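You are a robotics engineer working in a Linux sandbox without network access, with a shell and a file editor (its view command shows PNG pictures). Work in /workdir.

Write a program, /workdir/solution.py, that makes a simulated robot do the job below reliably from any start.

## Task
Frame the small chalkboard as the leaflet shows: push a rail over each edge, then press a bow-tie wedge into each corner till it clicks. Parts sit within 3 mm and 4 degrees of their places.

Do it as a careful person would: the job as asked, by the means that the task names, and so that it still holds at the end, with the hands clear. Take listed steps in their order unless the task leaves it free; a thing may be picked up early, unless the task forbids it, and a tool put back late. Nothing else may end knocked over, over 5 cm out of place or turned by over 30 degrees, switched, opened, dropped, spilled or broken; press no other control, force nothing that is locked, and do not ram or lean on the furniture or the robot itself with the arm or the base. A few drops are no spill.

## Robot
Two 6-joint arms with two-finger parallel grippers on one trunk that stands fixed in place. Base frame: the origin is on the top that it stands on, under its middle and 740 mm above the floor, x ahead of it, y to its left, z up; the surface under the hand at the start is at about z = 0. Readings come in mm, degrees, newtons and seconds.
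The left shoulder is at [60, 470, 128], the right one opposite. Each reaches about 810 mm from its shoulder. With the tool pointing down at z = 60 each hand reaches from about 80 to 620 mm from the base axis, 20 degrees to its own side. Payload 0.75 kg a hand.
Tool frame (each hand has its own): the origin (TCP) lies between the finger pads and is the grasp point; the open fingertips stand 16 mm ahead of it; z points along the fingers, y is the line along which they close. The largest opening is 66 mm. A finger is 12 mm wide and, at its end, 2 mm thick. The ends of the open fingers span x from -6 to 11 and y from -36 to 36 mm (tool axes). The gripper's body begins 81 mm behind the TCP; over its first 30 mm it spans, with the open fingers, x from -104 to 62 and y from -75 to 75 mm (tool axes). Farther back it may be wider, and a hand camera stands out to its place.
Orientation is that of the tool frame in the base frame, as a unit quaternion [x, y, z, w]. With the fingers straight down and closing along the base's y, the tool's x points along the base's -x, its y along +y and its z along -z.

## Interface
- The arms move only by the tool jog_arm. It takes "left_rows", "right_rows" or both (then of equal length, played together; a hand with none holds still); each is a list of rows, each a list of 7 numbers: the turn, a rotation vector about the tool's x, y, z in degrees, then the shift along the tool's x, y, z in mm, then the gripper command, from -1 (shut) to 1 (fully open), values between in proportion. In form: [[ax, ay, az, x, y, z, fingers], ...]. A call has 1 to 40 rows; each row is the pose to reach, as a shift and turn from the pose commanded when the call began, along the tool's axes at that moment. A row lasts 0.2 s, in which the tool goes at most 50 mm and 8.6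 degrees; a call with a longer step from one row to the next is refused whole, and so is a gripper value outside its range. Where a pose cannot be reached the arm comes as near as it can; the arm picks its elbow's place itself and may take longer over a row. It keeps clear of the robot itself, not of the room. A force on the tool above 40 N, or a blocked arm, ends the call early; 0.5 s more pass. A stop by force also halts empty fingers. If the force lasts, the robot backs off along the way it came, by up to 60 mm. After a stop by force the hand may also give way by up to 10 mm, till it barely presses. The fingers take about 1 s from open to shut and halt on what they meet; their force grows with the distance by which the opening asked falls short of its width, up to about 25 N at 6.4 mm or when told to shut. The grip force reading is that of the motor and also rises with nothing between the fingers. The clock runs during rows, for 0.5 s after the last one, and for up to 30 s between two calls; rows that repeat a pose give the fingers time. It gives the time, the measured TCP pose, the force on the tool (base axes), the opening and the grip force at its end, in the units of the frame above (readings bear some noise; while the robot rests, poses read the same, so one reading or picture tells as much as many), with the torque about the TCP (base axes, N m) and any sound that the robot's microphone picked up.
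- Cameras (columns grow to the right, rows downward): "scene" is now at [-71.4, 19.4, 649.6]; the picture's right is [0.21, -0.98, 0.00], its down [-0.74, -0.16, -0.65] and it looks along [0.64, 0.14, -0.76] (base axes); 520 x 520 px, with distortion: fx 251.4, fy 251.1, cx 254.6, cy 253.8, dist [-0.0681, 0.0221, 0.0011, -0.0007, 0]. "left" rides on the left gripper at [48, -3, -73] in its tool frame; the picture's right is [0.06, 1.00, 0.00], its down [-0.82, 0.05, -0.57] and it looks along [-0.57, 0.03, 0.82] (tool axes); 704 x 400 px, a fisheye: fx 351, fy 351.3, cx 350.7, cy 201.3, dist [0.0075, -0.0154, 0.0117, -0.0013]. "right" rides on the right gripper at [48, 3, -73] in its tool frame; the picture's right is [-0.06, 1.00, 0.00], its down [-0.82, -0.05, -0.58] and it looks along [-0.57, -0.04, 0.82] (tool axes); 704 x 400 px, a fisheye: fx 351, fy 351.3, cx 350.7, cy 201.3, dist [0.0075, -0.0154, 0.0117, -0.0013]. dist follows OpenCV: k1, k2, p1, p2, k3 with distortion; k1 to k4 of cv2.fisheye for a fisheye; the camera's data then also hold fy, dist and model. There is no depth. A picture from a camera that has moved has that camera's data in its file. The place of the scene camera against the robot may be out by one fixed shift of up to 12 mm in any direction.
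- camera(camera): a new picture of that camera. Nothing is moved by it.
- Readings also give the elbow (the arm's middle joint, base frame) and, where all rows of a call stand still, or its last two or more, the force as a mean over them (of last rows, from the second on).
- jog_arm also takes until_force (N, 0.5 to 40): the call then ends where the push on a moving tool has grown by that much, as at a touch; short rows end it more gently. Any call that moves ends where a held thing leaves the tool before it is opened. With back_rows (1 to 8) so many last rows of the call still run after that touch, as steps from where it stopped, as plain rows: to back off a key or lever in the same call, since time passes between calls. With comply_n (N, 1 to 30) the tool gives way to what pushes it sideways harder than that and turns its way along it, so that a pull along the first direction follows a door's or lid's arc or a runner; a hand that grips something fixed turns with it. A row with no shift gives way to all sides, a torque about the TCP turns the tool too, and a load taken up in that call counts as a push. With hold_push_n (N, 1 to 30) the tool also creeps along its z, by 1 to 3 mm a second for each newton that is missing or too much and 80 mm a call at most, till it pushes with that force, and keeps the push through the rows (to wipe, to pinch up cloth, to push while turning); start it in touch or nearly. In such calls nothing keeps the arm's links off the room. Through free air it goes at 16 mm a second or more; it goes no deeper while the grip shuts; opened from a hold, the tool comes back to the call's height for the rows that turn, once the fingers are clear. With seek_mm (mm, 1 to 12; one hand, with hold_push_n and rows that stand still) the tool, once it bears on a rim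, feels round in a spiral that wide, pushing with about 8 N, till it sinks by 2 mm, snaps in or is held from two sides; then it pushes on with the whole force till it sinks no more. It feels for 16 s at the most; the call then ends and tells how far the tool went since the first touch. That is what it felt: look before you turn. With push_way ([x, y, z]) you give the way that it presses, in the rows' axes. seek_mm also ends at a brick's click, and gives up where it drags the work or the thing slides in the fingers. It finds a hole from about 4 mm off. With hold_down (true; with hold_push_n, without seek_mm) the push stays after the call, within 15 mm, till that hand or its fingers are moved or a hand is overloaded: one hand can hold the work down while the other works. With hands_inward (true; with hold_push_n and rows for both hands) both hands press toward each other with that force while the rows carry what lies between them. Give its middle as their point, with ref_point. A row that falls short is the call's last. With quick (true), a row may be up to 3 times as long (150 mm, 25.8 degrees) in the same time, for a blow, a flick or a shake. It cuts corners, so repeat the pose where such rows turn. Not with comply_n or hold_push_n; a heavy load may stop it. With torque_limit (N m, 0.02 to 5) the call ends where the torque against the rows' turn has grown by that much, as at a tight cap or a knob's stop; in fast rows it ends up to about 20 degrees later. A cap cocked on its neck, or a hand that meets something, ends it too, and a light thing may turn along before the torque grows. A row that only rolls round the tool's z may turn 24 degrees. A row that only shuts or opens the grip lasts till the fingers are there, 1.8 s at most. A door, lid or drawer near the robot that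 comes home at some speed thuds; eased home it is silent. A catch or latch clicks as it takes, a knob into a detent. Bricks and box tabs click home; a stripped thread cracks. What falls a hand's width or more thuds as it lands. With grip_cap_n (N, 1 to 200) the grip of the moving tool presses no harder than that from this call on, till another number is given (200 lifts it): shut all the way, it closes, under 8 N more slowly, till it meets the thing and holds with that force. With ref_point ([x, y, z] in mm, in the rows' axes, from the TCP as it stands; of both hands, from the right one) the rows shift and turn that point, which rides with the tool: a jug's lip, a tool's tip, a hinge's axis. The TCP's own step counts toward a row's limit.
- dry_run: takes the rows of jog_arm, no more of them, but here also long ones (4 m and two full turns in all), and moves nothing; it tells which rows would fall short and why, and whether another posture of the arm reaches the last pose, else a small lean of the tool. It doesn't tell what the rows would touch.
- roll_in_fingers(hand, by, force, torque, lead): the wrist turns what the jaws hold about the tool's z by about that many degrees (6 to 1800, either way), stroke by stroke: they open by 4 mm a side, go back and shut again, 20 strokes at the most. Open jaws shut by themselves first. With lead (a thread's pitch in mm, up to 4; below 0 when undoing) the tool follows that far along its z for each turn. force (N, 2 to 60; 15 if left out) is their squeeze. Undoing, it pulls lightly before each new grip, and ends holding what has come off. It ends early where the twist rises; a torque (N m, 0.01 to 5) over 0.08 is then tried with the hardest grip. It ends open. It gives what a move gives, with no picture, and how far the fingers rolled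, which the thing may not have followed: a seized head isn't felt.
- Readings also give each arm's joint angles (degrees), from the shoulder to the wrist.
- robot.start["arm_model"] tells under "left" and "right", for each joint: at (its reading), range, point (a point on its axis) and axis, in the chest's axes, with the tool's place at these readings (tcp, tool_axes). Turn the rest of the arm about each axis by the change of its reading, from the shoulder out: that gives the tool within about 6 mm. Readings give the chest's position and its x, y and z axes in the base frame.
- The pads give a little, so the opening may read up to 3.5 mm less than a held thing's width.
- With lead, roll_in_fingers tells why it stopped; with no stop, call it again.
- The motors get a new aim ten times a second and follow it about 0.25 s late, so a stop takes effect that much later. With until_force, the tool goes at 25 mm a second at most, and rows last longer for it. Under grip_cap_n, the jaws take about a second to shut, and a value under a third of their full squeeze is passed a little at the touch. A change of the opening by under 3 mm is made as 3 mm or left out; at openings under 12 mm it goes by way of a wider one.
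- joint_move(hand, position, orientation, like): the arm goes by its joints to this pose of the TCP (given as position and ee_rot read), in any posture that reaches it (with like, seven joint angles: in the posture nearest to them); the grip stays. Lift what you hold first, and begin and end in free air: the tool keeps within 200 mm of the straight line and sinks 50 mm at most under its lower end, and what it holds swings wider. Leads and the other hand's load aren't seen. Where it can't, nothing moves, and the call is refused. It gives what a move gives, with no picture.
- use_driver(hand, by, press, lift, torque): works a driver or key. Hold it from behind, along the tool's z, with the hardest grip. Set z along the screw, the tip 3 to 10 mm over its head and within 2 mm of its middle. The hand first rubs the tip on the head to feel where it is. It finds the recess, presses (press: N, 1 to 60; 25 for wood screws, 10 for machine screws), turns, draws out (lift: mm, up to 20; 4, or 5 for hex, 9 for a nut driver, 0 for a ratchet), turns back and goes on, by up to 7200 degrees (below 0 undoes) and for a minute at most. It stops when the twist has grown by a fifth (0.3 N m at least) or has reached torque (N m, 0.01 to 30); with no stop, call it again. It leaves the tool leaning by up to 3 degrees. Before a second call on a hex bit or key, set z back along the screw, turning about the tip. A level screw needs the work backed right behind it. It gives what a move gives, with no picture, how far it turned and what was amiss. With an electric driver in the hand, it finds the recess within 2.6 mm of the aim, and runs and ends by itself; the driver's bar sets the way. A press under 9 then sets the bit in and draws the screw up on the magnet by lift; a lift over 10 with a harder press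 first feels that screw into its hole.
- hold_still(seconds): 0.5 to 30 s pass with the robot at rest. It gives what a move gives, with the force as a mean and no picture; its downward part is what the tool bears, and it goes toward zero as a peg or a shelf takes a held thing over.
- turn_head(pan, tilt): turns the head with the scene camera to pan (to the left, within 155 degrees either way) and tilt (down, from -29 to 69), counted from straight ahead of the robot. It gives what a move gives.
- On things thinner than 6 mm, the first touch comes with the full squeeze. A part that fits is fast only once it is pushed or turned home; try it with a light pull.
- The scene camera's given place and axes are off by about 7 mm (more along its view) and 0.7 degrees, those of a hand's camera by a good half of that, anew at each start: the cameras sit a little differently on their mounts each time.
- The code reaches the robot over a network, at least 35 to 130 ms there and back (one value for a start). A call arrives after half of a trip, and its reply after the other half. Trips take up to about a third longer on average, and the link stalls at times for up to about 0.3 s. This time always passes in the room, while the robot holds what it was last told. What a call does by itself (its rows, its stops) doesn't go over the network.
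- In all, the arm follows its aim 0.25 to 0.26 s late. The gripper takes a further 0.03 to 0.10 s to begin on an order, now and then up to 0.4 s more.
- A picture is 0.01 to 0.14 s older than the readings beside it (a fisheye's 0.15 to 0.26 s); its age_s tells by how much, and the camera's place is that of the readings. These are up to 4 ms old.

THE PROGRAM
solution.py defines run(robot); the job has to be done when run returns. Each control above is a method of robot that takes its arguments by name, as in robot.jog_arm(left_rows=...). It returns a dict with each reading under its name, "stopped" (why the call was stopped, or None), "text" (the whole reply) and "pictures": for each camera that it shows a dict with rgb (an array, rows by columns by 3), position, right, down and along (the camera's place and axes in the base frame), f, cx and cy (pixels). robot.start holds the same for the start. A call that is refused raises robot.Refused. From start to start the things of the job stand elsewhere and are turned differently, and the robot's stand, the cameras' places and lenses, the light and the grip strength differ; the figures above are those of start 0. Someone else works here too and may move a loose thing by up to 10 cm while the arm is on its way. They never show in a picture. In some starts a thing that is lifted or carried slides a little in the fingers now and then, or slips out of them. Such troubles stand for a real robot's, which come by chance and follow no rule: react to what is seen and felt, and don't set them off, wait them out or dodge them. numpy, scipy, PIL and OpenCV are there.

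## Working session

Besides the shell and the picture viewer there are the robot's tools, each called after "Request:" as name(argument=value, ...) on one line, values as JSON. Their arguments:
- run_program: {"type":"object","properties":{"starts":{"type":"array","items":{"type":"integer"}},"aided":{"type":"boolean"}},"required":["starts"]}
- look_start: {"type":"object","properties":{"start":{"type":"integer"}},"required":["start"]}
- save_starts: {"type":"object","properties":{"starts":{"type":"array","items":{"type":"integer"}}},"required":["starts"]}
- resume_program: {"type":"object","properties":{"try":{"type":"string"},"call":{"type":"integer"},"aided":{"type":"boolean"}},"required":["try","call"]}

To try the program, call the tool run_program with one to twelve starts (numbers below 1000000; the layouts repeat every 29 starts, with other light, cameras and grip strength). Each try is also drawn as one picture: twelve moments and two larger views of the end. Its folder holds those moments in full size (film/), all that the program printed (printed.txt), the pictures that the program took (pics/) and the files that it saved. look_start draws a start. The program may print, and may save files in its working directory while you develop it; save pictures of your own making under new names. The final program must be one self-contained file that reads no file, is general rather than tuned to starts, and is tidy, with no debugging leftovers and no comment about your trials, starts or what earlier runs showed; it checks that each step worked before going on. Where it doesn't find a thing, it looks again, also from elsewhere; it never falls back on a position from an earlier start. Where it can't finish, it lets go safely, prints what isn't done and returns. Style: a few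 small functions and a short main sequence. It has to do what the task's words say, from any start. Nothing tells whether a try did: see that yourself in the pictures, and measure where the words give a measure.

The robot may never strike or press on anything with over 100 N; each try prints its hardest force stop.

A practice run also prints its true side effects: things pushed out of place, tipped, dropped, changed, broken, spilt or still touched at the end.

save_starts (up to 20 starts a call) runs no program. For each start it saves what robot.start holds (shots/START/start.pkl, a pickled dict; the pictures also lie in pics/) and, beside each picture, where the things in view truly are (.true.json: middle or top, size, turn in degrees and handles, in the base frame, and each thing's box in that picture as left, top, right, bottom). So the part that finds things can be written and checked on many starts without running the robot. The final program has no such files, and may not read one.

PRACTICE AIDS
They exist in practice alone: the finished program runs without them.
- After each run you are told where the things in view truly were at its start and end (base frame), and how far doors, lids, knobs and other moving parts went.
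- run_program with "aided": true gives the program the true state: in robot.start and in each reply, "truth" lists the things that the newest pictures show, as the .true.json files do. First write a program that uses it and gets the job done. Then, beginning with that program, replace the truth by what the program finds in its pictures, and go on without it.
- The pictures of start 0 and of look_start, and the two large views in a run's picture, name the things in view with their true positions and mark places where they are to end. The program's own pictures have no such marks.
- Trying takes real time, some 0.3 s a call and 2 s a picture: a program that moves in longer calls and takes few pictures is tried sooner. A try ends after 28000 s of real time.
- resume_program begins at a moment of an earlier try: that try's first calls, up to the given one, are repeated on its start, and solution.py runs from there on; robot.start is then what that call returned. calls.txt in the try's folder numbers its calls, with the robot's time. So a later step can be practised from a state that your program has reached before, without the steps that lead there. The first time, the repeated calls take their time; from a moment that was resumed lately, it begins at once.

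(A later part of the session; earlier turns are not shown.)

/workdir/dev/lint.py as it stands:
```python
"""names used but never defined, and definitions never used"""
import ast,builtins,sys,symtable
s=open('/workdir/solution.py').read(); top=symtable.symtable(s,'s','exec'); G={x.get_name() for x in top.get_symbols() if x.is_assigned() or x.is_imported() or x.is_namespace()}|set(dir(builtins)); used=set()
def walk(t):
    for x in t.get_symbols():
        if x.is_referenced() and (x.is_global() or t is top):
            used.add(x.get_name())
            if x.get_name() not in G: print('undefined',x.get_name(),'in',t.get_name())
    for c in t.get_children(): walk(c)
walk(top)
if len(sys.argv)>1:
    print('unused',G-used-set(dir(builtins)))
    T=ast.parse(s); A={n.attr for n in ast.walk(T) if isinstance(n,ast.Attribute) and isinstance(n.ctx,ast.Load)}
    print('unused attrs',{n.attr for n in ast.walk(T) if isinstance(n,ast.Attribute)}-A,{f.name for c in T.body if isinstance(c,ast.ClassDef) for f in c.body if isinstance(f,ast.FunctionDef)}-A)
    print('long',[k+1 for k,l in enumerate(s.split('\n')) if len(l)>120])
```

```bash
cd /workdir; d=$(ls -d runs/*_start56 | tail -1); echo $d; grep "TRUTH\|sink\|!!\|snap\|press\|gaps" $d/trace.txt | cut -c1-170 | head -100
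```

```text
runs/059_start56
724         gaps [ 4.54 -1.39 -0.15] [-0.18  1.08 -0.06] [-0.63 -0.9   0.64] [-1.48 -5.86 -0.43] share 0.95
740      TRUTH taken believed [409.03 -31.19  50.81] true [404.0, -33.0, 51.0] 140.0 0 [44.0, 58.0] d [-5.03 -1.81  0.19] F -1
744         gaps [ 2.97 -1.12  0.19] [-1.42  0.71 -0.87] [-0.58 -0.89  1.16] [-0.8  -5.   -0.48] share 0.96
746      TRUTH start believed [460.84 216.93  40.36] true [455.0, 216.0, 42.0] -90.0 1 [35.0, 49.0] d [-5.84 -0.93  1.64] F -1
746      TRUTH rail [462.99 127.53  90.36] [457.0, 126.0, 11.0] 90.0
746      TRUTH rail [ 369.41  220.56 -180.8 ] [363.0, 220.0, 11.0] 179.0
746      sink left [ 0.57  0.02 25.26] [459.9  217.41  20.6 ]
751        TRUTH bow believed [461.82 215.43  40.53] true [456.0, 214.0, 43.0] -91.0 2 [35.0, 50.0] d [-5.82 -1.43  2.47] F 1
753        TRUTH bow believed [461.78 216.1   39.43] true [456.0, 215.0, 41.0] -91.0 2 [34.0, 49.0] d [-5.78 -1.1   1.57] F 1
755        TRUTH bow believed [461.75 216.2   38.61] true [456.0, 215.0, 40.0] -91.0 2 [33.0, 48.0] d [-5.75 -1.2   1.39] F 1
757        TRUTH bow believed [460.86 216.99  36.4 ] true [455.0, 216.0, 38.0] -91.0 1 [31.0, 45.0] d [-5.86 -0.99  1.6 ] F -1
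761        TRUTH bow believed [460.56 216.42  33.55] true [455.0, 215.0, 35.0] -91.0 1 [28.0, 43.0] d [-5.56 -1.42  1.45] F 2
763        TRUTH bow believed [460.61 217.42  32.15] true [455.0, 216.0, 34.0] -90.0 1 [27.0, 41.0] d [-5.61 -1.42  1.85] F -1
765        TRUTH bow believed [460.28 217.45  31.15] true [455.0, 216.0, 33.0] -90.0 1 [26.0, 40.0] d [-5.28 -1.45  1.85] F 0
767        TRUTH bow believed [459.79 217.95  27.94] true [454.0, 217.0, 30.0] -90.0 1 [23.0, 37.0] d [-5.79 -0.95  2.06] F -0
769        TRUTH bow believed [459.79 217.85  27.94] true [454.0, 217.0, 30.0] -90.0 1 [23.0, 37.0] d [-5.79 -0.85  2.06] F 1
771        TRUTH bow believed [460.   217.51  27.43] true [454.0, 216.0, 29.0] -90.0 1 [22.0, 37.0] d [-6.   -1.51  1.57] F 2
773        TRUTH bow believed [459.55 217.77  26.52] true [454.0, 217.0, 28.0] -90.0 2 [21.0, 36.0] d [-5.55 -0.77  1.48] F 3
775        TRUTH bow believed [459.55 217.77  26.52] true [454.0, 217.0, 28.0] -90.0 2 [21.0, 36.0] d [-5.55 -0.77  1.48] F 7
778        TRUTH bow believed [459.26 217.9   23.18] true [454.0, 217.0, 25.0] -90.0 1 [18.0, 33.0] d [-5.26 -0.9   1.82] F 3
780      TRUTH end believed [459.04 218.23  23.08] true [454.0, 217.0, 25.0] -90.0 1 [18.0, 32.0] d [-5.04 -1.23  1.92] F 2
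782    press  90
804        #  ['heard: snap']
```

```bash
cd /workdir; ls; ls src dev | head -150; wc -l src/*.py; cat build.sh
```

```text
__pycache__
build.sh
dev
pics
runs
shots
solution.py
src
start0
dev:
base.py
cal5.pkl
cal5b.pkl
ctl0.py
e1.py
e10.py
e11.py
e12.py
e13.py
e14.py
e15.py
e2.py
e3.py
e4.py
e5.py
e6.py
e7.py
e8.py
e9.py
fit0.py
go.py
go1.py
h.pkl
hooks.py
k1.py
kin0.py
kin1.py
l3.png
l5.png
l9.png
lay.py
lay2.py
lay3.py
lib.py
lint.py
locates.pkl
low.py
m1.png
m2.png
mid.py
mksnap.sh
mont.py
q.py
reachmap.py
sc0.png
sc12.png
sc24.png
shares.py
snap.py
src_035
src_038
src_039
src_048
src_055
sub.py
sum.py
t1.py
t10.py
t11.py
t12.py
t13.py
t14.py
t15.py
t16.py
t17.py
t18.py
t19.py
t2.py
t20.py
t21.py
t22.py
t23.py
t24.py
t25.py
t26.py
t27.py
t28.py
t29.py
t3.py
t30.py
t31.py
t32.py
t33.py
t34.py
t35.py
t36.py
t37.py
t38.py
t39.py
t4.py
t40.py
t5.py
t50.py
t51.py
t52.py
t53.py
t54.py
t55.py
t6.py
t60.py
t61.py
t62.py
t7.py
t8.py
t9.py
v.py
vis0.py

src:
a_geometry.py
b_shapes.py
c_pictures.py
d_world.py
e_arm.py
f_finding.py
g_handling.py
h_fallen.py
i_job.py
j_main.py
  102 src/a_geometry.py
   85 src/b_shapes.py
  176 src/c_pictures.py
  187 src/d_world.py
  277 src/e_arm.py
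  136 src/f_finding.py
  248 src/g_handling.py
  163 src/h_fallen.py
  184 src/i_job.py
   45 src/j_main.py
 1603 total
#!/bin/bash
cd /workdir; cat src/[a-y]_*.py "$@" > solution.py; python -m py_compile solution.py && wc -l solution.py
python dev/lint.py
```

```bash
cd /workdir; cat src/i_job.py src/j_main.py
```

```text
# ---------------------------------------------------------------- the job

EDGES = (270, 0, 90, 180)
HEAD_VIEWS = [(0, 55), (25, 55), (-25, 55), (0, 42)]
STANDOFF = 14
OVER_BOARD = 7.5
RAIL_TOP, SOCKET_FLOOR, WEDGE_TOP, CHAMFER = 22, 13, 27, 1.4


def steer(world, rail, along, goal):
    """Grips a rail above the board's level, that far from its middle, and slides it to the pose goal()."""
    arm = use(world.left)
    hold = best_hold(arm, RAIL, rail.pose, [along, 0, OVER_BOARD])
    rail.put(rail.pose, 1.5)
    go_over(arm, rail, hold)
    grasp(arm, *tool_pose(rail.pose, hold, 0), WIDTH[RAIL])
    load, beyond = Load(arm, rail, rz(rail.pose[2]), on_mat(rail.pose)), [-2, 1, 4]
    for _ in range(6):
        world.allow_shift(0.4)
        rail.put(load.pose(), 0.7)
        seen = arm.measure(arm.picture(), 6, rail)
        load = Load(arm, rail, rz(rail.pose[2]), on_mat(rail.pose))
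        if not seen or misfit(rail, goal()) < 0.7:
            break
        if misfit(rail, goal()) < 4.5:
            arm.nudge(load.t, wrap(goal() - rail.pose))
        elif beyond:
            arm.move(tool_pose(shifted(goal(), 0, beyond.pop(0)), load.hold(), -0.5), step=2, until_force=20)
            # Gripping anew takes the arm's weight off the rail.
            arm.ease()
            arm.open_to(OPENING[RAIL])
            clasp(arm, WIDTH[RAIL])
    rail.put(load.pose(), 0.7)
    world.allow_shift(0.5)
    arm.ease()
    arm.open_to(OPENING[RAIL])
    lift(arm)
    look(arm, rail)


def lay_rail(world, edge):
    """Lays a rail before an edge of the board, unless one is there already."""
    survey(world)
    place = world.home(edge, STANDOFF)
    for rail in world.loose(RAIL):
        if misfit(rail, world.home(edge, STANDOFF / 2)) < STANDOFF:
            return rail
    in_the_way = [part for part in world.loose() if covered(part.points(), RAIL, place, 18).any()]
    rail = min(world.loose(RAIL), key=lambda part: (part not in in_the_way, part.pose[1]))
    for part in in_the_way:
        if part is not rail:
            fetch(world, part, [], 0, [])
    arm, _ = fetch(world, rail, [place], 0, [world.left, world.right])
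    world.allow_shift(1)
    arm.measure(carry(arm, place, 0), 10)
    set_down(arm, *tool_pose(world.home(edge, STANDOFF), arm.load.hold(), 0))
    look(arm, rail)
    return rail


def fit_rail(world, edge):
    if edge not in world.rails:
        world.rails[edge] = lay_rail(world, edge)
    steer(world, world.rails[edge], 0, lambda: world.home(edge))
    if misfit(world.rails[edge], world.home(edge)) > 3:
        raise Trouble('a rail did not go over its edge')


def trued(world, corner):
    """The poses in which the two rails of a corner would meet. A rail that has a wedge can only pivot."""
    nominal = shifted(world.home(corner), 90, 2)
    offs = np.array([relative(pocket, nominal)[:2] for pocket in world.pockets(corner)])
    wedged = [(corner + side) % 360 in world.wedges for side in (-90, 90)]
    target = [offs[k, k] if wedged[k] else min(offs[:, k], key=abs) for k in (0, 1)]
    (_, y), (x, _) = target - offs
    one, other = world.meeting(corner)
    moved = rz(nominal[2]) @ [*target, 0]
    return (shifted(one.pose, 0, y / 2, np.degrees(y / 180)) if wedged[0] else world.home(corner) + moved,
            shifted(other.pose, 0, -x / 2, np.degrees(x / 180)) if wedged[1] else world.home(corner + 90) + moved)


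def mismatch(world, corner):
    """How badly the two halves of a socket fit each other; a wedge goes in easily up to 1."""
    gap, step, _ = relative(*world.pockets(corner))
    return max(abs(gap) / 1.8, abs(step) / 0.95)


def close_corner(world, corner):
    """Looks at a socket from close by, and moves its rails till the halves meet."""
    arm, rails = use(world.left), world.meeting(corner)
    for _ in range(4):
        socket = world.socket(corner)
        arm.travel(*hover(*tool_pose(socket, best_hold(arm, WEDGE, socket, RAIL_TOP * UP), 0)))
        arm.open_to(OPENING[WEDGE])
        seen = arm.measure_socket(arm.picture(), corner)
        world.centre_board()
        if seen and mismatch(world, corner) < 1:
            return
        if seen:
            k = np.argmax([misfit(rail, goal) for rail, goal in zip(rails, trued(world, corner))])
            steer(world, rails[k], -58 if k else 58, lambda: trued(world, corner)[k])
        else:
            for rail in rails:
                go_over(arm, rail, best_hold(arm, RAIL, rail.pose, OVER_BOARD * UP))


def sink(arm, point, target):
    """Lowers a point of the hand gently through a target in a socket; tells how far below that it got."""
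    def below():
        return target[2] - arm.place(point)[2]

    stirs = 4
    arm.line_up(point, target, 0.35)
    for _ in arm.bow(0.2, 34):
        if below() < -6.5:
            arm.line_up(point, target, 0.45)
        if stirs and arm.force[2] > 5 and -2.5 < below() < 2.5:
            arm.stir()
            stirs -= 1
        if below() > 4 or arm.force[2] > (10 if stirs and below() < 2.5 else 5):
            break
    arm.poise()
    return below()


def insert(arm, corner, goal):
    """Sets the wedge in the hand into a socket."""
    world, load = arm.world, arm.load
    for aim in 0, 0, 0.8, -0.8, 0:
        if not arm.measure_socket(carry(arm, goal, RAIL_TOP), corner) or mismatch(world, corner) > 2:
            raise Trouble('the rails do not meet in a corner')
        socket = world.socket(corner)
        goal = shifted(socket, 0, aim, 180 * (abs(wrap(goal[2] - socket[2])) > 90))
        arm.reach(*tool_pose(goal, load.hold(), RAIL_TOP + 10), within=3)
        if sink(arm, load.t, on_mat(goal, RAIL_TOP - CHAMFER)) > 1:
            return release(arm, SOCKET_FLOOR)
        load.rocking = 4
        lift(arm)
    raise Trouble('a wedge does not go into its socket')


def press(world, corner):
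    """Presses a wedge down with a fingertip on each half, harder and harder; tells whether it has clicked."""
    arm, wedge = use(world.left), world.wedges[corner]
    hold = best_hold(arm, WEDGE, wedge.pose, wedge.z * UP)
    go_over(arm, wedge, hold)
    socket, R = world.socket(corner), tool_pose(wedge.pose, hold, 0)[1]
    # Under load the fingertips creep away from the shoulder.
    top = on_mat(socket, WEDGE_TOP) - 0.7 * rz(facing(arm, socket))[:, 0]
    lowest = TIP - [np.clip(30 * R[2, 0], -5, 5), 0, 0]
    arm.open_to(13)
    arm.reach(top + 9 * UP - R @ lowest, R, within=3)
    arm.line_up(lowest, top, 0.8)
    for _ in arm.bow(0.3, 40):
        proud = arm.place(lowest)[2] - WEDGE_TOP
        if 8 < arm.force[2] < 20 and proud > 0.7:
            arm.stir()
        if world.clicks >= len(world.wedges) or arm.force[2] > 20 and proud > 3:
            break
    arm.ease()
    lift(arm)
    world.allow_shift(1)
    wedge.put(wedge.pose, 1)
    return world.clicks >= len(world.wedges)


def fit_wedge(world, corner):
    for edge in EDGES:
        wedged = edge in world.wedges or (edge - 90) % 360 in world.wedges
        if edge not in world.rails or not wedged and misfit(world.rails[edge], world.home(edge)) > 7:
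            fit_rail(world, edge)
    if corner not in world.wedges:
        close_corner(world, corner)
        survey(world)
        socket = world.socket(corner)
        wedge = min(world.loose(WEDGE), key=lambda part: norm(part.pose[:2] - [330, 330]))
        arm, goal = fetch(world, wedge, [socket, socket + [0, 0, 180]], RAIL_TOP - 6, [world.left])
        insert(arm, corner, goal)
        world.wedges[corner] = wedge
    if not (press(world, corner) or press(world, corner)):
        world.stray = world.wedges[corner]
        raise Trouble('a wedge did not click')


def let_go(arm):
    """Puts back what the hand still holds and takes the hand away."""
    if arm.load:
        with contextlib.suppress(Trouble):
            if arm.holding:
                lift(arm)
                p, R = arm.load.taken_at
                p = p + (arm.load.origin - R @ arm.load.t - p) * UP
                arm.travel(*hover(p, R))
                set_down(arm, p, R)
    if arm.load:
        arm.load.part.put(arm.load.pose(), 5)
        arm.load = None
    if arm.width < 40:
        arm.open_to(arm.width + 5)
    arm.park()


def attempt(world, step, *arguments):
    """Does a step; after trouble it lets go, finds what went astray and begins the step again."""
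    for tries_left in range(7, -1, -1):
        try:
            if world.stray:
                recover(world)
            return step(world, *arguments)
        except Trouble:
            let_go(world.right)
            let_go(world.left)
            if not tries_left:
                raise


def run(robot):
    world = World(robot)
    steps = [('find the board', find_board)]
    steps += [(f'push on rail {k + 1}', fit_rail, edge) for k, edge in enumerate(EDGES)]
    steps += [(f'press in wedge {k + 1}', fit_wedge, corner) for k, corner in enumerate(EDGES)]
    try:
        while steps:
            attempt(world, *steps[0][1:])
            steps.pop(0)
        world.left.park()
        print('The chalkboard is framed.')
    except (Trouble, robot.Refused) as trouble:
        print(f'Gave up: {trouble}. Not done: ' + ', '.join(step[0] for step in steps))
```

```bash
cd /workdir; cat src/h_fallen.py
```

```text
# ---------------------------------------------------------------- parts that have fallen

def cover(shape, R, t, grid, views):
    """How much of its own colour, less all else, a shape with its middle at t covers in some views of the mat."""
    corners, cell, total = (shape.pieces - shape.middle) @ R.T + t, grid[0, 1, 0] - grid[0, 0, 0], 0
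    for eye, colour in views:
        shadows = (eye + (corners - eye) * eye[2] / (eye[2] - corners[..., 2:]))[..., :2]
        mask = np.zeros(colour.shape, np.uint8)
        for shadow in np.int32((shadows - grid[0, 0]) * 16 / cell):
            cv2.fillConvexPoly(mask, cv2.convexHull(shadow), 1, shift=4)
        total += cv2.mean(colour, mask)[0] * cv2.countNonZero(mask) * cell**2
    return total / len(views)


def first_guesses(shape, pictures, centre):
    """Axes and middles of a shape lying on each of its faces where its colour shows near centre."""
    if shape is RAIL:
        _, pose = max((next(search(picture, RAIL, centre, 140)) for picture in pictures), key=lambda match: match[0])
        return [(rz(pose[2] + yaw) @ rx(roll), on_mat(pose, 14)) for yaw in (0, 180) for roll in (0, 90, -90)]
    grid = grid_around(centre, 110, 2)
    blobs = {z: np.mean([cv2.blur(np.nan_to_num(picture.from_above(shape.material, grid, z)), (7, 7))
                         for picture in pictures], 0) for z in (8, 16, 24, 32)}
    z = max(blobs, key=lambda z: blobs[z].max())
    t = on_mat(grid.reshape(-1, 2)[blobs[z].argmax()], z)
    return [(rz(yaw) @ rest, t) for rest in (np.eye(3), rx(90), ry(90)) for yaw in range(0, 180, 30)]


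def match_freely(shape, pictures, centre):
    """The axes and middle of a shape that may lie any way up near centre, or None."""
    size, rng = norm(shape.pieces).max(), np.random.default_rng(0)
    guesses = [(0, R, t) for R, t in first_guesses(shape, pictures, centre)]
    grid = grid_around(guesses[0][2], size + 45, 0.4 + size / 200)
    views = [(picture.p, np.nan_to_num(picture.from_above(shape.material, grid, 0) - 0.5)) for picture in pictures]
    for keep, steps, spread in (6, 120, 1), (3, 300, 0.5), (1, 600, 0.2):
        for k, (best, R, t) in enumerate(guesses):
            for _ in range(steps):
                step = spread * rng.standard_cauchy(6).clip(-6, 6) * (rng.random(6) < 0.4)
                guess = R @ turn(step[:3] * [6, 100 / size, 100 / size]), t + R @ (1.5 * step[3:])
                score = cover(shape, *guess, grid, views)
                if score > best and guess[1][2] < 45:
                    best, (R, t) = score, guess
            guesses[k] = best, R, t
        guesses = sorted(guesses, key=lambda guess: -guess[0])[:keep]
    score, R, t = guesses[0]
    return (R, t) if score > 0.2 * cv2.contourArea(np.float32(shape.footprint)) else None


def stud_seen(picture, R, t):
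    """Whether the top of a wedge with these axes and this middle bears the brass stud."""
    spot = t + 7 * R[:, 2] + np.dstack([grid_around((0, 0), 3, 0.5), np.zeros((13, 13))]) @ picture.R.T
    return np.nan_to_num(sample(picture.maps['wood'], picture.pixels((spot - picture.p) @ picture.R))).mean() > 0.05


def pockets_seen(picture, R, t):
    """Whether the top of a rail with these axes and this middle has the pockets."""
    def placed(x):
        M = R @ turn(x[3:])
        return [(RAIL, picture.R.T @ M, picture.R.T @ (t + x[:3] - M @ RAIL.middle - picture.p))]

    return fit(picture, placed, np.zeros(6), np.diag([4, 4, 4, 15, 2, 2])**2, 16)[3] > 0.38


def right_way_up(shape, pictures, R, t):
    """A part has the same outline when it is turned over; the marks on its top tell which way it lies."""
    def votes(M):
        marked = pockets_seen if shape is RAIL else stud_seen
        return sum(2 * marked(picture, M, t) - 1 for picture in pictures
                   if M[:, 2] @ (picture.p - t) > 0.3 * norm(picture.p - t))

    return max(R, R @ ry(180), key=lambda M: (votes(M), M[2, 2]))


def locate(arm, part):
    """Looks from three sides for a part that has fallen near its last place; gives its axes and origin, or None."""
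    world, target, pictures = arm.world, on_mat(part.pose, 15), []
    arm.open_to(66)
    for lean, side in itertools.product((8, 28), (0, 100, -100, 50, -50, 150, -150)):
        picture = view(arm, target, facing(arm, target) + side, lean, 210 if part.shape is WEDGE else 280)
        if picture:
            arm.measure(picture, 16)
            picture.p, picture.R = arm.camera()
            for other in world.parts:
                if other.shape is part.shape:
                    picture.hide((other.points() - picture.p) @ picture.R, 2)
            pictures.append(picture)
        if len(pictures) == 3:
            break
    found = len(pictures) > 1 and match_freely(part.shape, pictures, target)
    if found:
        R = right_way_up(part.shape, pictures, *found)
        return R, found[1] - R @ part.shape.middle


def grips(shape, R, origin):
    """Tool poses and widths for taking a part by its middle, however it lies."""
    widths = {1: 36, 2: 22} if shape is RAIL else {0: 28, 1: 13}
    for (axis, width), sign, lean in itertools.product(widths.items(), (1, -1), (0, 16, -16, 32, -32)):
        across = sign * R[:, axis]
        if abs(across[2]) < 0.65:
            M = rz(bearing(across) - 90) @ rx(np.degrees(np.arcsin(across[2]))) @ tool_axes(0, lean)
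            yield origin + R @ shape.middle - M @ (TIP - 2.5 * UP), M, width


def puts(arm, part, t, M, spots):
    """The best few (cost, tool pose) for laying a part down that is held at (t, M) in its own frame."""
    tilts = [about(angle) for about in (rx, ry) for angle in range(-180, 180, 5)]
    tilt = max(tilts, key=lambda tilt: ((tilt @ M)[2, 2] < -0.82, tilt[2, 2]))
    hold = tilt @ t - (part.shape.points @ tilt.T)[:, 2].min() * UP, tilt @ M
    left_over, options = np.degrees(np.arccos(tilt[2, 2])), []
    for spot in spots:
        put = tool_pose(spot, hold, 0)
        radial = abs(np.sin(np.radians(bearing(put[1][:, 1]) - facing(arm, spot))))
        options.append((arm.effort(*put) + 0.5 * left_over + 5 * radial * (left_over > 45), put))
    return sorted(options, key=lambda option: option[0])[:3]


def lay_flat(arm, part, axes, origin):
    """Takes a part that lies askew to a free spot, and rights it as far as the wrist can."""
    spots = list(itertools.islice(free_spots(arm.world, part), 48))
    options = [(cost + strain(arm, p, R, width + 9, arm.world.parts) + 3 * (width < 20), p, R, width, put)
               for p, R, width in grips(part.shape, axes, origin)
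               for cost, put in puts(arm, part, axes.T @ (p - origin), axes.T @ R, spots)]
    for cost, p, R, width, put in sorted(options, key=lambda option: option[0]):
        if cost < 150 and arm.can_reach(p, R) and arm.can_reach(*put):
            arm.travel(*hover(p, R))
            arm.open_to(width + 11)
            grasp(arm, p, R, width)
            take(arm, part, axes, origin)
            arm.travel(*hover(*put))
            return set_down(arm, *put)
    raise Trouble('a fallen part is out of reach')


def recover(world):
    """Finds the part that is astray and lays it flat on the mat, unless it sits in a socket."""
    part = world.stray
    world.wedges = {corner: wedge for corner, wedge in world.wedges.items() if wedge is not part}
    for _ in range(6):
        world.parts, part.z = world.others(part), 0.0
        world.allow_shift(2)
        for arm in [world.left, world.right][::1 if part.pose[1] > -30 else -1]:
            found = locate(use(arm), part)
            if found:
                break
        else:
            world.stray = None
            return
        axes, origin = found
        pose = np.append((origin + axes @ part.shape.middle)[:2], bearing(axes[:, 0]))
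        sockets = [c for c in world.rails if len(world.rails) == 4 and norm((pose - world.socket(c))[:2]) < 3.5]
        # A part with nothing to lean on cannot lie at a slant.
        alone = all(other.distance(part.points(pose)).min() > 5 for other in world.parts)
        flat = axes[2, 2] > 0.8 if alone else axes[2, 2] > 0.975 and origin[2] < (RAIL_TOP - 2 if sockets else 3.5)
        if flat and (sockets or not part.missed):
            part.put(pose, 3)
            part.z, world.stray = SOCKET_FLOOR * bool(sockets), None
            world.wedges.update({corner: part for corner in sockets})
            return
        lay_flat(arm, part, axes, origin)
        part.missed = False
    raise Trouble('a fallen part could not be laid flat')
```

```bash
cd /workdir; cat src/a_geometry.py src/b_shapes.py src/c_pictures.py
```

```text
"""Frames the chalkboard: four rails over its edges, then a wedge into each corner.

The head camera finds the parts. Each hand camera calibrates its arm on the board and
measures every part again before and after it is touched. The left hand assembles; the
right hand only brings over what the left cannot reach. Units: mm, degrees, newtons.
"""
import contextlib
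import copy
import itertools

import cv2
import numpy as np
from scipy.linalg import block_diag
from scipy.ndimage import distance_transform_edt, gaussian_filter1d, map_coordinates, maximum_filter
from scipy.spatial import ConvexHull
from scipy.spatial.transform import Rotation


class Trouble(Exception):
    """A step did not work."""


# ---------------------------------------------------------------- geometry

def turn(vector):
    return cv2.Rodrigues(np.radians(np.asarray(vector, float)))[0]


def rotvec(R):
    return Rotation.from_matrix(R).as_rotvec(degrees=True)


def rx(a):
    return turn([a, 0, 0])


def ry(a):
    return turn([0, a, 0])


def rz(a):
    return turn([0, 0, a])


def wrap(a, period=360):
    return (a + period / 2) % period - period / 2


def bearing(v):
    return np.degrees(np.arctan2(v[1], v[0]))


def norm(v):
    return np.linalg.norm(v, axis=-1)


def on_mat(pose, z=0.0):
    """The point at height z over a pose (x, y, yaw)."""
    return np.array([pose[0], pose[1], z])


def shifted(pose, x, y, yaw=0.0):
    """The pose that lies at (x, y, yaw) as seen from the given one."""
    return pose + rz(pose[2]) @ [x, y, yaw]


def relative(pose, to):
    x, y, yaw = rz(-to[2]) @ (pose - to)
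    return np.array([x, y, wrap(yaw)])


UP = np.array([0.0, 0.0, 1.0])
DOWN = np.diag([-1.0, 1.0, -1.0])
SHOULDER = np.array([60.0, 470.0, 128.0])
UPPER_ARM = np.array([59.55, 0.0, 300.04])
FOREARM, HAND = 300.0, 199.75
FLANGE = ry(-90) @ DOWN


def forward(side, q):
    """Tool position and axes at the joint angles q; side is 1 (left) or -1."""
    base = rz(-side * q[0])
    fore = base @ ry(q[1] + q[2] - 90)
    R = fore @ rx(-side * q[3]) @ ry(q[4]) @ rx(-side * q[5]) @ FLANGE
    wrist = SHOULDER * [1, side, 1] + base @ ry(q[1]) @ UPPER_ARM + FOREARM * fore[:, 0]
    return wrist + HAND * R[:, 2], R


def inverse(side, p, R):
    """Joint angles for a tool pose; beyond its reach the arm is stretched out."""
    d = p - HAND * R[:, 2] - SHOULDER * [1, side, 1]
    upper = norm(UPPER_ARM)
    span = min(norm(d), upper + FOREARM - 1e-6)
    crank = np.arctan2(UPPER_ARM[0], UPPER_ARM[2])
    lift = np.arccos((upper**2 + span**2 - FOREARM**2) / (2 * upper * span))
    bend = np.arccos((upper**2 + FOREARM**2 - span**2) / (2 * upper * FOREARM))
    q2, q3 = np.degrees([np.arctan2(norm(d[:2]), d[2]) - lift - crank, np.pi - bend + crank])
    M = (rz(bearing(d)) @ ry(q2 + q3 - 90)).T @ R @ FLANGE.T
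    return np.array([-side * bearing(d), q2, q3, -side * bearing([-M[2, 0], M[1, 0]]),
                     np.degrees(np.arccos(M[0, 0])), -side * bearing([M[0, 2], M[0, 1]])])


# ---------------------------------------------------------------- shapes

class Shape:
    """Points along the edges of a thing made of convex pieces (which may join at x = 0)."""

    def __init__(self, material, pieces, spacing, footprint=None, rims=()):
        self.material, self.footprint, self.pieces = material, footprint, np.array(pieces)
        self.middle = UP * self.pieces[..., 2].max() / 2
        self.hull = np.unique(ConvexHull(np.vstack(pieces)).equations.round(4), axis=0)
        edges = []
        for corners in map(np.array, pieces):
            hull = ConvexHull(corners)
            faces = hull.equations[:, :3]
            for i, k in itertools.product(range(len(faces)), range(3)):
                j = hull.neighbors[i, k]
                a, b = corners[np.delete(hull.simplices[i], k)]
                if j > i and faces[i] @ faces[j] < 0.9999 and (a[0] or b[0]):
                    edges.append((a, b, faces[i], faces[j], False))
        for rim in map(np.array, rims):
            for a, b in zip(rim, rim[1:]):
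                inward = rim.mean(0) - (a + b) / 2
                edges.append((a, b, UP, inward / norm(inward) - UP, True))
        rows = []
        for a, b, *rest in edges:
            n = max(1, int(norm(b - a) / (1 if rest[-1] else spacing)))
            rows += [(a + (b - a) * (k + 0.5) / n, (b - a) / norm(b - a), *rest) for k in range(n)]
        self.points, self.along, self.face, self.next_face, self.is_rim = map(np.array, zip(*rows))

    def only(self, kept):
        """The same shape with just some of its points."""
        shape = copy.copy(self)
        for name in 'points', 'along', 'face', 'next_face', 'is_rim':
            setattr(shape, name, getattr(self, name)[kept])
        return shape

    def outline(self, eye):
        """Which of the points lie on a contour as seen from eye."""
        sight = eye - self.points
        return self.is_rim | ((sight * self.face).sum(1) * (sight * self.next_face).sum(1) < 0)

    def distance(self, points):
        """About how far points in the shape's frame are outside it."""
        return (points @ self.hull[:, :3].T + self.hull[:, 3]).max(-1)

    def hides(self, points, eye):
        """Which of the points are behind the shape or right beside it, as seen from eye."""
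        rate = (eye - points) @ self.hull[:, :3].T + 1e-9
        crossing = (1.5 - points @ self.hull[:, :3].T - self.hull[:, 3]) / rate
        return np.where(rate < 0, crossing, 0).max(1).clip(0) < np.where(rate > 0, crossing, 1).min(1)


def pocket_rim(end):
    """Rim of the half socket in the mitre at one end (1 or -1) of a rail."""
    corners = [(5.25, 0), (9.2, 14.2), (-9.2, 14.2), (-5.25, 0)]
    return [[end * x, y, 22] for x, y, _ in (shifted(np.array([90, 2, 135]), *c) for c in corners)]


def wedge_half(end):
    """Corners of one half of a wedge, which is chamfered above and below."""
    return [[end * x, sign * (4.97 + x * 0.29 - inset), z] for z, inset in ((0, 1.4), (1.4, 0), (12.7, 0), (14, 1.3))
            for x in (0, 14.05 - inset) for sign in (-1, 1)]


def finger_tip(sign, width):
    """Corners of the last 30 mm of a finger, in the tool frame."""
    return [[x, sign * (width / 2 + y), z]
            for xs, ys, z in [((9.1, -0.8), (-0.56, 1.06), 16), ((14.4, -14.1), (3.56, 16.5), -14)]
            for x in xs for y in ys]


RAIL_PROFILE = [(-18, 0), (18, 0), (18, 19.8), (15.8, 22), (-15.8, 22), (-18, 19.8)]
BOARD = Shape('slate', [list(itertools.product((-80, 80), (-80, 80), (6, 10)))], 5,
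              [(-80, -80), (80, -80), (80, 80), (-80, 80)])
RAIL = Shape('brown', [[(end * (92 - y), y, z) for end in (-1, 1) for y, z in RAIL_PROFILE]], 4,
             [(-110, -18), (110, -18), (74, 18), (-74, 18)], [pocket_rim(1), pocket_rim(-1)])
POCKETS = [RAIL.only(RAIL.is_rim & (end * RAIL.points[:, 0] > 0)) for end in (1, -1)]
WEDGE = Shape('walnut', [wedge_half(1), wedge_half(-1)], 1.5,
              [(-14, -9), (0, -5), (14, -9), (14, 9), (0, 5), (-14, 9)])
FINGERS = Shape('dark', [finger_tip(sign, 66) for sign in (-1, 1)], 2)
TIP = np.array([4.0, 0.0, 17.9])
HAND_POINTS = np.array([(x, sign * y, z) for sign in (-1, 1) for x, y, z in [
    (4, 27, 10), (-14, 37, -14), (14, 37, -14), (-28, 43, -60), (28, 43, -60), (-25, 75, -81), (25, 75, -81),
    (62, 10, -73), (-65, 35, -100), (-104, 35, -105), (-104, 35, -145), (45, 45, -200), (-45, 45, -200)]])


# ---------------------------------------------------------------- pictures

def above(value, limit, softness):
    return 0.5 + 0.5 * np.tanh((value - limit) / (2 * softness))


def sample(image, uv):
    uv = uv.astype(np.float32)
    return cv2.remap(image, uv[..., 0], uv[..., 1], cv2.INTER_LINEAR, borderValue=np.nan)


class Picture:
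    """A picture with its lens and a map (0 to 1) for each material."""

    def __init__(self, data):
        self.data = data
        self.R = np.array([data['right'], data['down'], data['along']], float).T
        self.R = Rotation.from_matrix(self.R).as_matrix()
        self.p = np.array(data['position'], float)
        self.rgb = cv2.GaussianBlur(data['rgb'].astype(np.float32), (0, 0), 0.7) + 4
        r, g, b = np.log(self.rgb).transpose(2, 0, 1)
        green = (r - g < -0.08) & (b < g) & (g > 3.8)
        if green.sum() < 500:
            green[:] = True
        red, blue, light = (v - np.median(v[green]) for v in (r - g, b - g, g))
        brown = above(red, 0.25, 0.035)
        self.maps = {
            'light': light,
            'mat': above(-red, -0.09, 0.02),
            'dark': above(-light, 0.3, 0.06),
            'brown': brown,
            'wood': brown * above(-blue, 0.17, 0.03),
            'walnut': above(red - blue, 0.17, 0.03) * above(blue, -0.22, 0.03) * above(-light, 0.25, 0.07),
            'slate': above(red, 0.08, 0.02) * above(blue, 0.03, 0.03) * above(-light, 0.25, 0.06)}

    def pixels(self, X):
        """Pixels of points given in the camera's frame."""
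        d, k = self.data, self.data['dist']
        x, y, z = np.moveaxis(X, -1, 0)
        if d['model'] == 'fisheye':
            r = np.hypot(x, y) + 1e-9
            t = np.arctan2(r, z)
            gain = t * np.polyval([*k[::-1], 1], t * t) / r
            u, v = x * gain, y * gain
        else:
            x, y = x / np.maximum(z, 1), y / np.maximum(z, 1)
            r2 = x * x + y * y
            gain = np.polyval([k[4], k[1], k[0], 1], r2)
            u = x * gain + 2 * k[2] * x * y + k[3] * (r2 + 2 * x * x)
            v = y * gain + 2 * k[3] * x * y + k[2] * (r2 + 2 * y * y)
        return np.stack([u * d['f'] + d['cx'], v * d['fy'] + d['cy']], -1)

    def hide(self, points, margin):
        """Marks the hull of points (camera's frame) as not seen."""
        hull = cv2.convexHull(np.int32(np.round(self.pixels(points))))
        for image in self.maps.values():
            cv2.fillConvexPoly(image, hull, np.nan)
            cv2.polylines(image, [hull], True, np.nan, 2 * margin)

    def from_above(self, material, grid, z):
        """A material's map over a grid of places at height z; NaN where it is not seen."""
        points = np.dstack([grid, np.full(grid.shape[:2], z)])
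        return sample(self.maps[material], self.pixels((points - self.p) @ self.R))

    def edges(self, shape, R, t, others, reach):
        """Finds the contour of a shape at (R, t), among others, within reach pixels.

        Gives the points found, their pixels and normals, and the points that could have been seen."""
        X = shape.points @ R.T + t
        i = shape.outline(-R.T @ t) & (~shape.is_rim | (reach <= 6))
        for other, M, origin in others:
            # An edge does not show in front of a thing of its own colour either.
            depth = np.where(shape.is_rim | (other is not shape), 1, 3)[:, None]
            i &= ~other.hides((X * depth - origin) @ M, -origin @ M)
        i = np.flatnonzero(i)
        if not len(i):
            return i, np.zeros((0, 2)), np.zeros((0, 2)), i
        X = X[i]
        uv = self.pixels(X)
        normal = (self.pixels(X + 0.1 * shape.along[i] @ R.T) - uv)[:, ::-1] * [1, -1]
        outward = self.pixels(X + 0.1 * (shape.face + shape.next_face)[i] @ R.T) - uv
        normal *= (np.sign((normal * outward).sum(1)) / (norm(normal) + 1e-9))[:, None]
        s = np.arange(-reach - 3, reach + 3.1, 0.5)
        lines = uv[:, None] + normal[:, None] * s[:, None]
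        profile = np.where(shape.is_rim[i, None], 2 * sample(self.maps['light'], lines),
                           sample(self.maps[shape.material], lines))
        drop = -7.5 * gaussian_filter1d(profile, 2.5, order=1, mode='nearest', truncate=2.4)
        in_view = i[np.isfinite(drop[:, len(s) // 2])]
        colours = np.nan_to_num(sample(self.rgb, lines))
        slope = norm(gaussian_filter1d(colours, 1.2, axis=1, order=1, mode='nearest'))
        # A wedge's faces take on the colour of what is near, so right at its contour any contrast counts.
        drop = np.nan_to_num(np.maximum(drop, slope / 13) if shape is WEDGE and reach <= 6 else drop)
        rows, columns = np.arange(len(uv)), np.arange(len(s))
        k = np.argmax(drop * np.exp(-0.5 * (s / reach)**2) * (abs(s) <= reach), 1)
        peak = np.argmax(slope * (abs(columns - k[:, None]) <= 3), 1).clip(1, len(s) - 2)
        a, b, c = (slope[rows, peak + step] for step in (-1, 0, 1))
        found = (drop[rows, k] > 0.3) & (b >= a) & (b >= c)
        offset = s[peak] + 0.25 * (a - c) / np.minimum(a - 2 * b + c, -1e-6)
        return i[found], (uv + normal * offset[:, None])[found], normal[found], in_view


def fit(picture, placed, x0, cov, reach, count=1, hint=0.0):
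    """Refines the estimate (x0, cov), from x0 + hint on, till the first count things placed(x) match the picture.

    A thing is (shape, R, t). Gives the new estimate, the share of their contours that fits, and for
    the first thing that share among its lengthwise edges or among its other ones, whichever is less."""
    x, x0, prior = np.append(x0 + hint, 0.0), np.append(x0, 0.0), np.linalg.inv(block_diag(cov, 0.25))
    for reach in [r for r in (36, 24, 16, 10, 6, 4, 3, 2) if r <= reach]:
        things = placed(x[:-1])
        edges = [picture.edges(*things[k], things[:k] + things[k + 1:], reach) for k in range(count)]

        def misses(x):
            return [((picture.pixels(shape.points[i] @ R.T + t) - uv) * normal).sum(1) + x[-1]
                    for (shape, R, t), (i, uv, normal, _) in zip(placed(x[:-1]), edges)]

        miss = np.concatenate(misses(x))
        J = np.array([np.concatenate(misses(x + step)) - miss for step in 0.01 * np.eye(len(x))]).T / 0.01
        scale, start = max(0.5, reach / 6), x
        for _ in range(8):
            weighted = J.T / (1 + ((miss + J @ (x - start)) / scale)**2) / max(1.25, scale)**2
            information = prior + weighted @ J
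            x = start + np.linalg.solve(information, prior @ (x0 - start) - weighted @ miss)
    fitting, in_view = [e[0][abs(miss) < 1.2] for miss, e in zip(misses(x), edges)], [e[3] for e in edges]
    lengthwise = abs(things[0][0].along[:, 0]) > 0.9
    share = sum(map(len, fitting)) / max(sum(map(len, in_view)), 20)
    least = min(kind[fitting[0]].sum() / max(kind[in_view[0]].sum(), 8) for kind in (lengthwise, ~lengthwise))
    return x[:-1], np.linalg.inv(information)[:-1, :-1], share, least


def grid_around(centre, radius, cell):
    steps = np.arange(-(radius // cell), radius // cell + 1) * cell
    return np.stack(np.meshgrid(centre[0] + steps, centre[1] + steps), -1)


def stencil(shape, yaw, cell, grow=0.0):
    """Top view of a shape, grown by some mm, as a small map."""
    half = int((norm(np.array(shape.footprint)).max() + 14) / cell)
    image = np.zeros((8 * half + 4, 8 * half + 4), np.float32)
    corners = np.int32((np.array(shape.footprint) @ rz(yaw)[:2, :2].T * 4 / cell + 4 * half + 1.5) * 16)
    cv2.fillPoly(image, [corners], 1, shift=4)
    if grow:
        cv2.polylines(image, [corners], True, 1, int(8 * grow / cell), shift=4)
    return cv2.resize(image, None, fx=0.25, fy=0.25, interpolation=cv2.INTER_AREA)


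def search(picture, shape, centre, radius, others=(), yaws=None, cell=2.0):
    """Yields (score, pose) of a shape's matches within radius of centre, the best first."""
    material, heights, period, step = {BOARD: ('slate', [10], 90, 3), RAIL: ('brown', [1, 11, 20], 360, 3),
                                       WEDGE: ('walnut', [3, 12], 180, 12)}[shape]
    grid = grid_around(centre, radius + norm(np.array(shape.footprint)).max() + 14, cell)
    solid = np.min([picture.from_above(material, grid, z) for z in heights], 0)
    bare = np.max([picture.from_above('mat', grid, z) for z in heights], 0) if shape is WEDGE else 1 - solid
    solid, bare = np.nan_to_num(solid - 0.5), np.nan_to_num(bare - 0.5)
    best, best_yaw = np.full(solid.shape, -1.0), np.zeros(solid.shape)
    for yaw in np.arange(*(yaws or (0, period)), step):
        inside = stencil(shape, yaw, cell)
        ring = stencil(shape, yaw, cell, 9) - inside
        score = cv2.filter2D(solid, -1, inside / inside.sum()) + cv2.filter2D(bare, -1, ring / ring.sum())
        best_yaw[score > best] = yaw
        best = np.maximum(best, score)
    best[(norm(grid - centre[:2]) > radius) | (grid[..., 0] < 50)] = -1
    for part in others:
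        best[covered(grid, part.shape, part.pose, 6)] = -1
    while True:
        at = np.unravel_index(best.argmax(), best.shape)
        pose = np.append(grid[at], best_yaw[at])
        yield best[at], pose
        best[covered(grid, shape, pose, 16)] = -1


def covered(points, shape, pose, margin):
    """Which of the points (x, y) lie within a margin of the box round a shape."""
    local = (points[..., :2] - pose[:2]) @ rz(pose[2])[:2, :2]
    return (abs(local) <= np.max(np.abs(shape.footprint), 0) + margin).all(-1)
```

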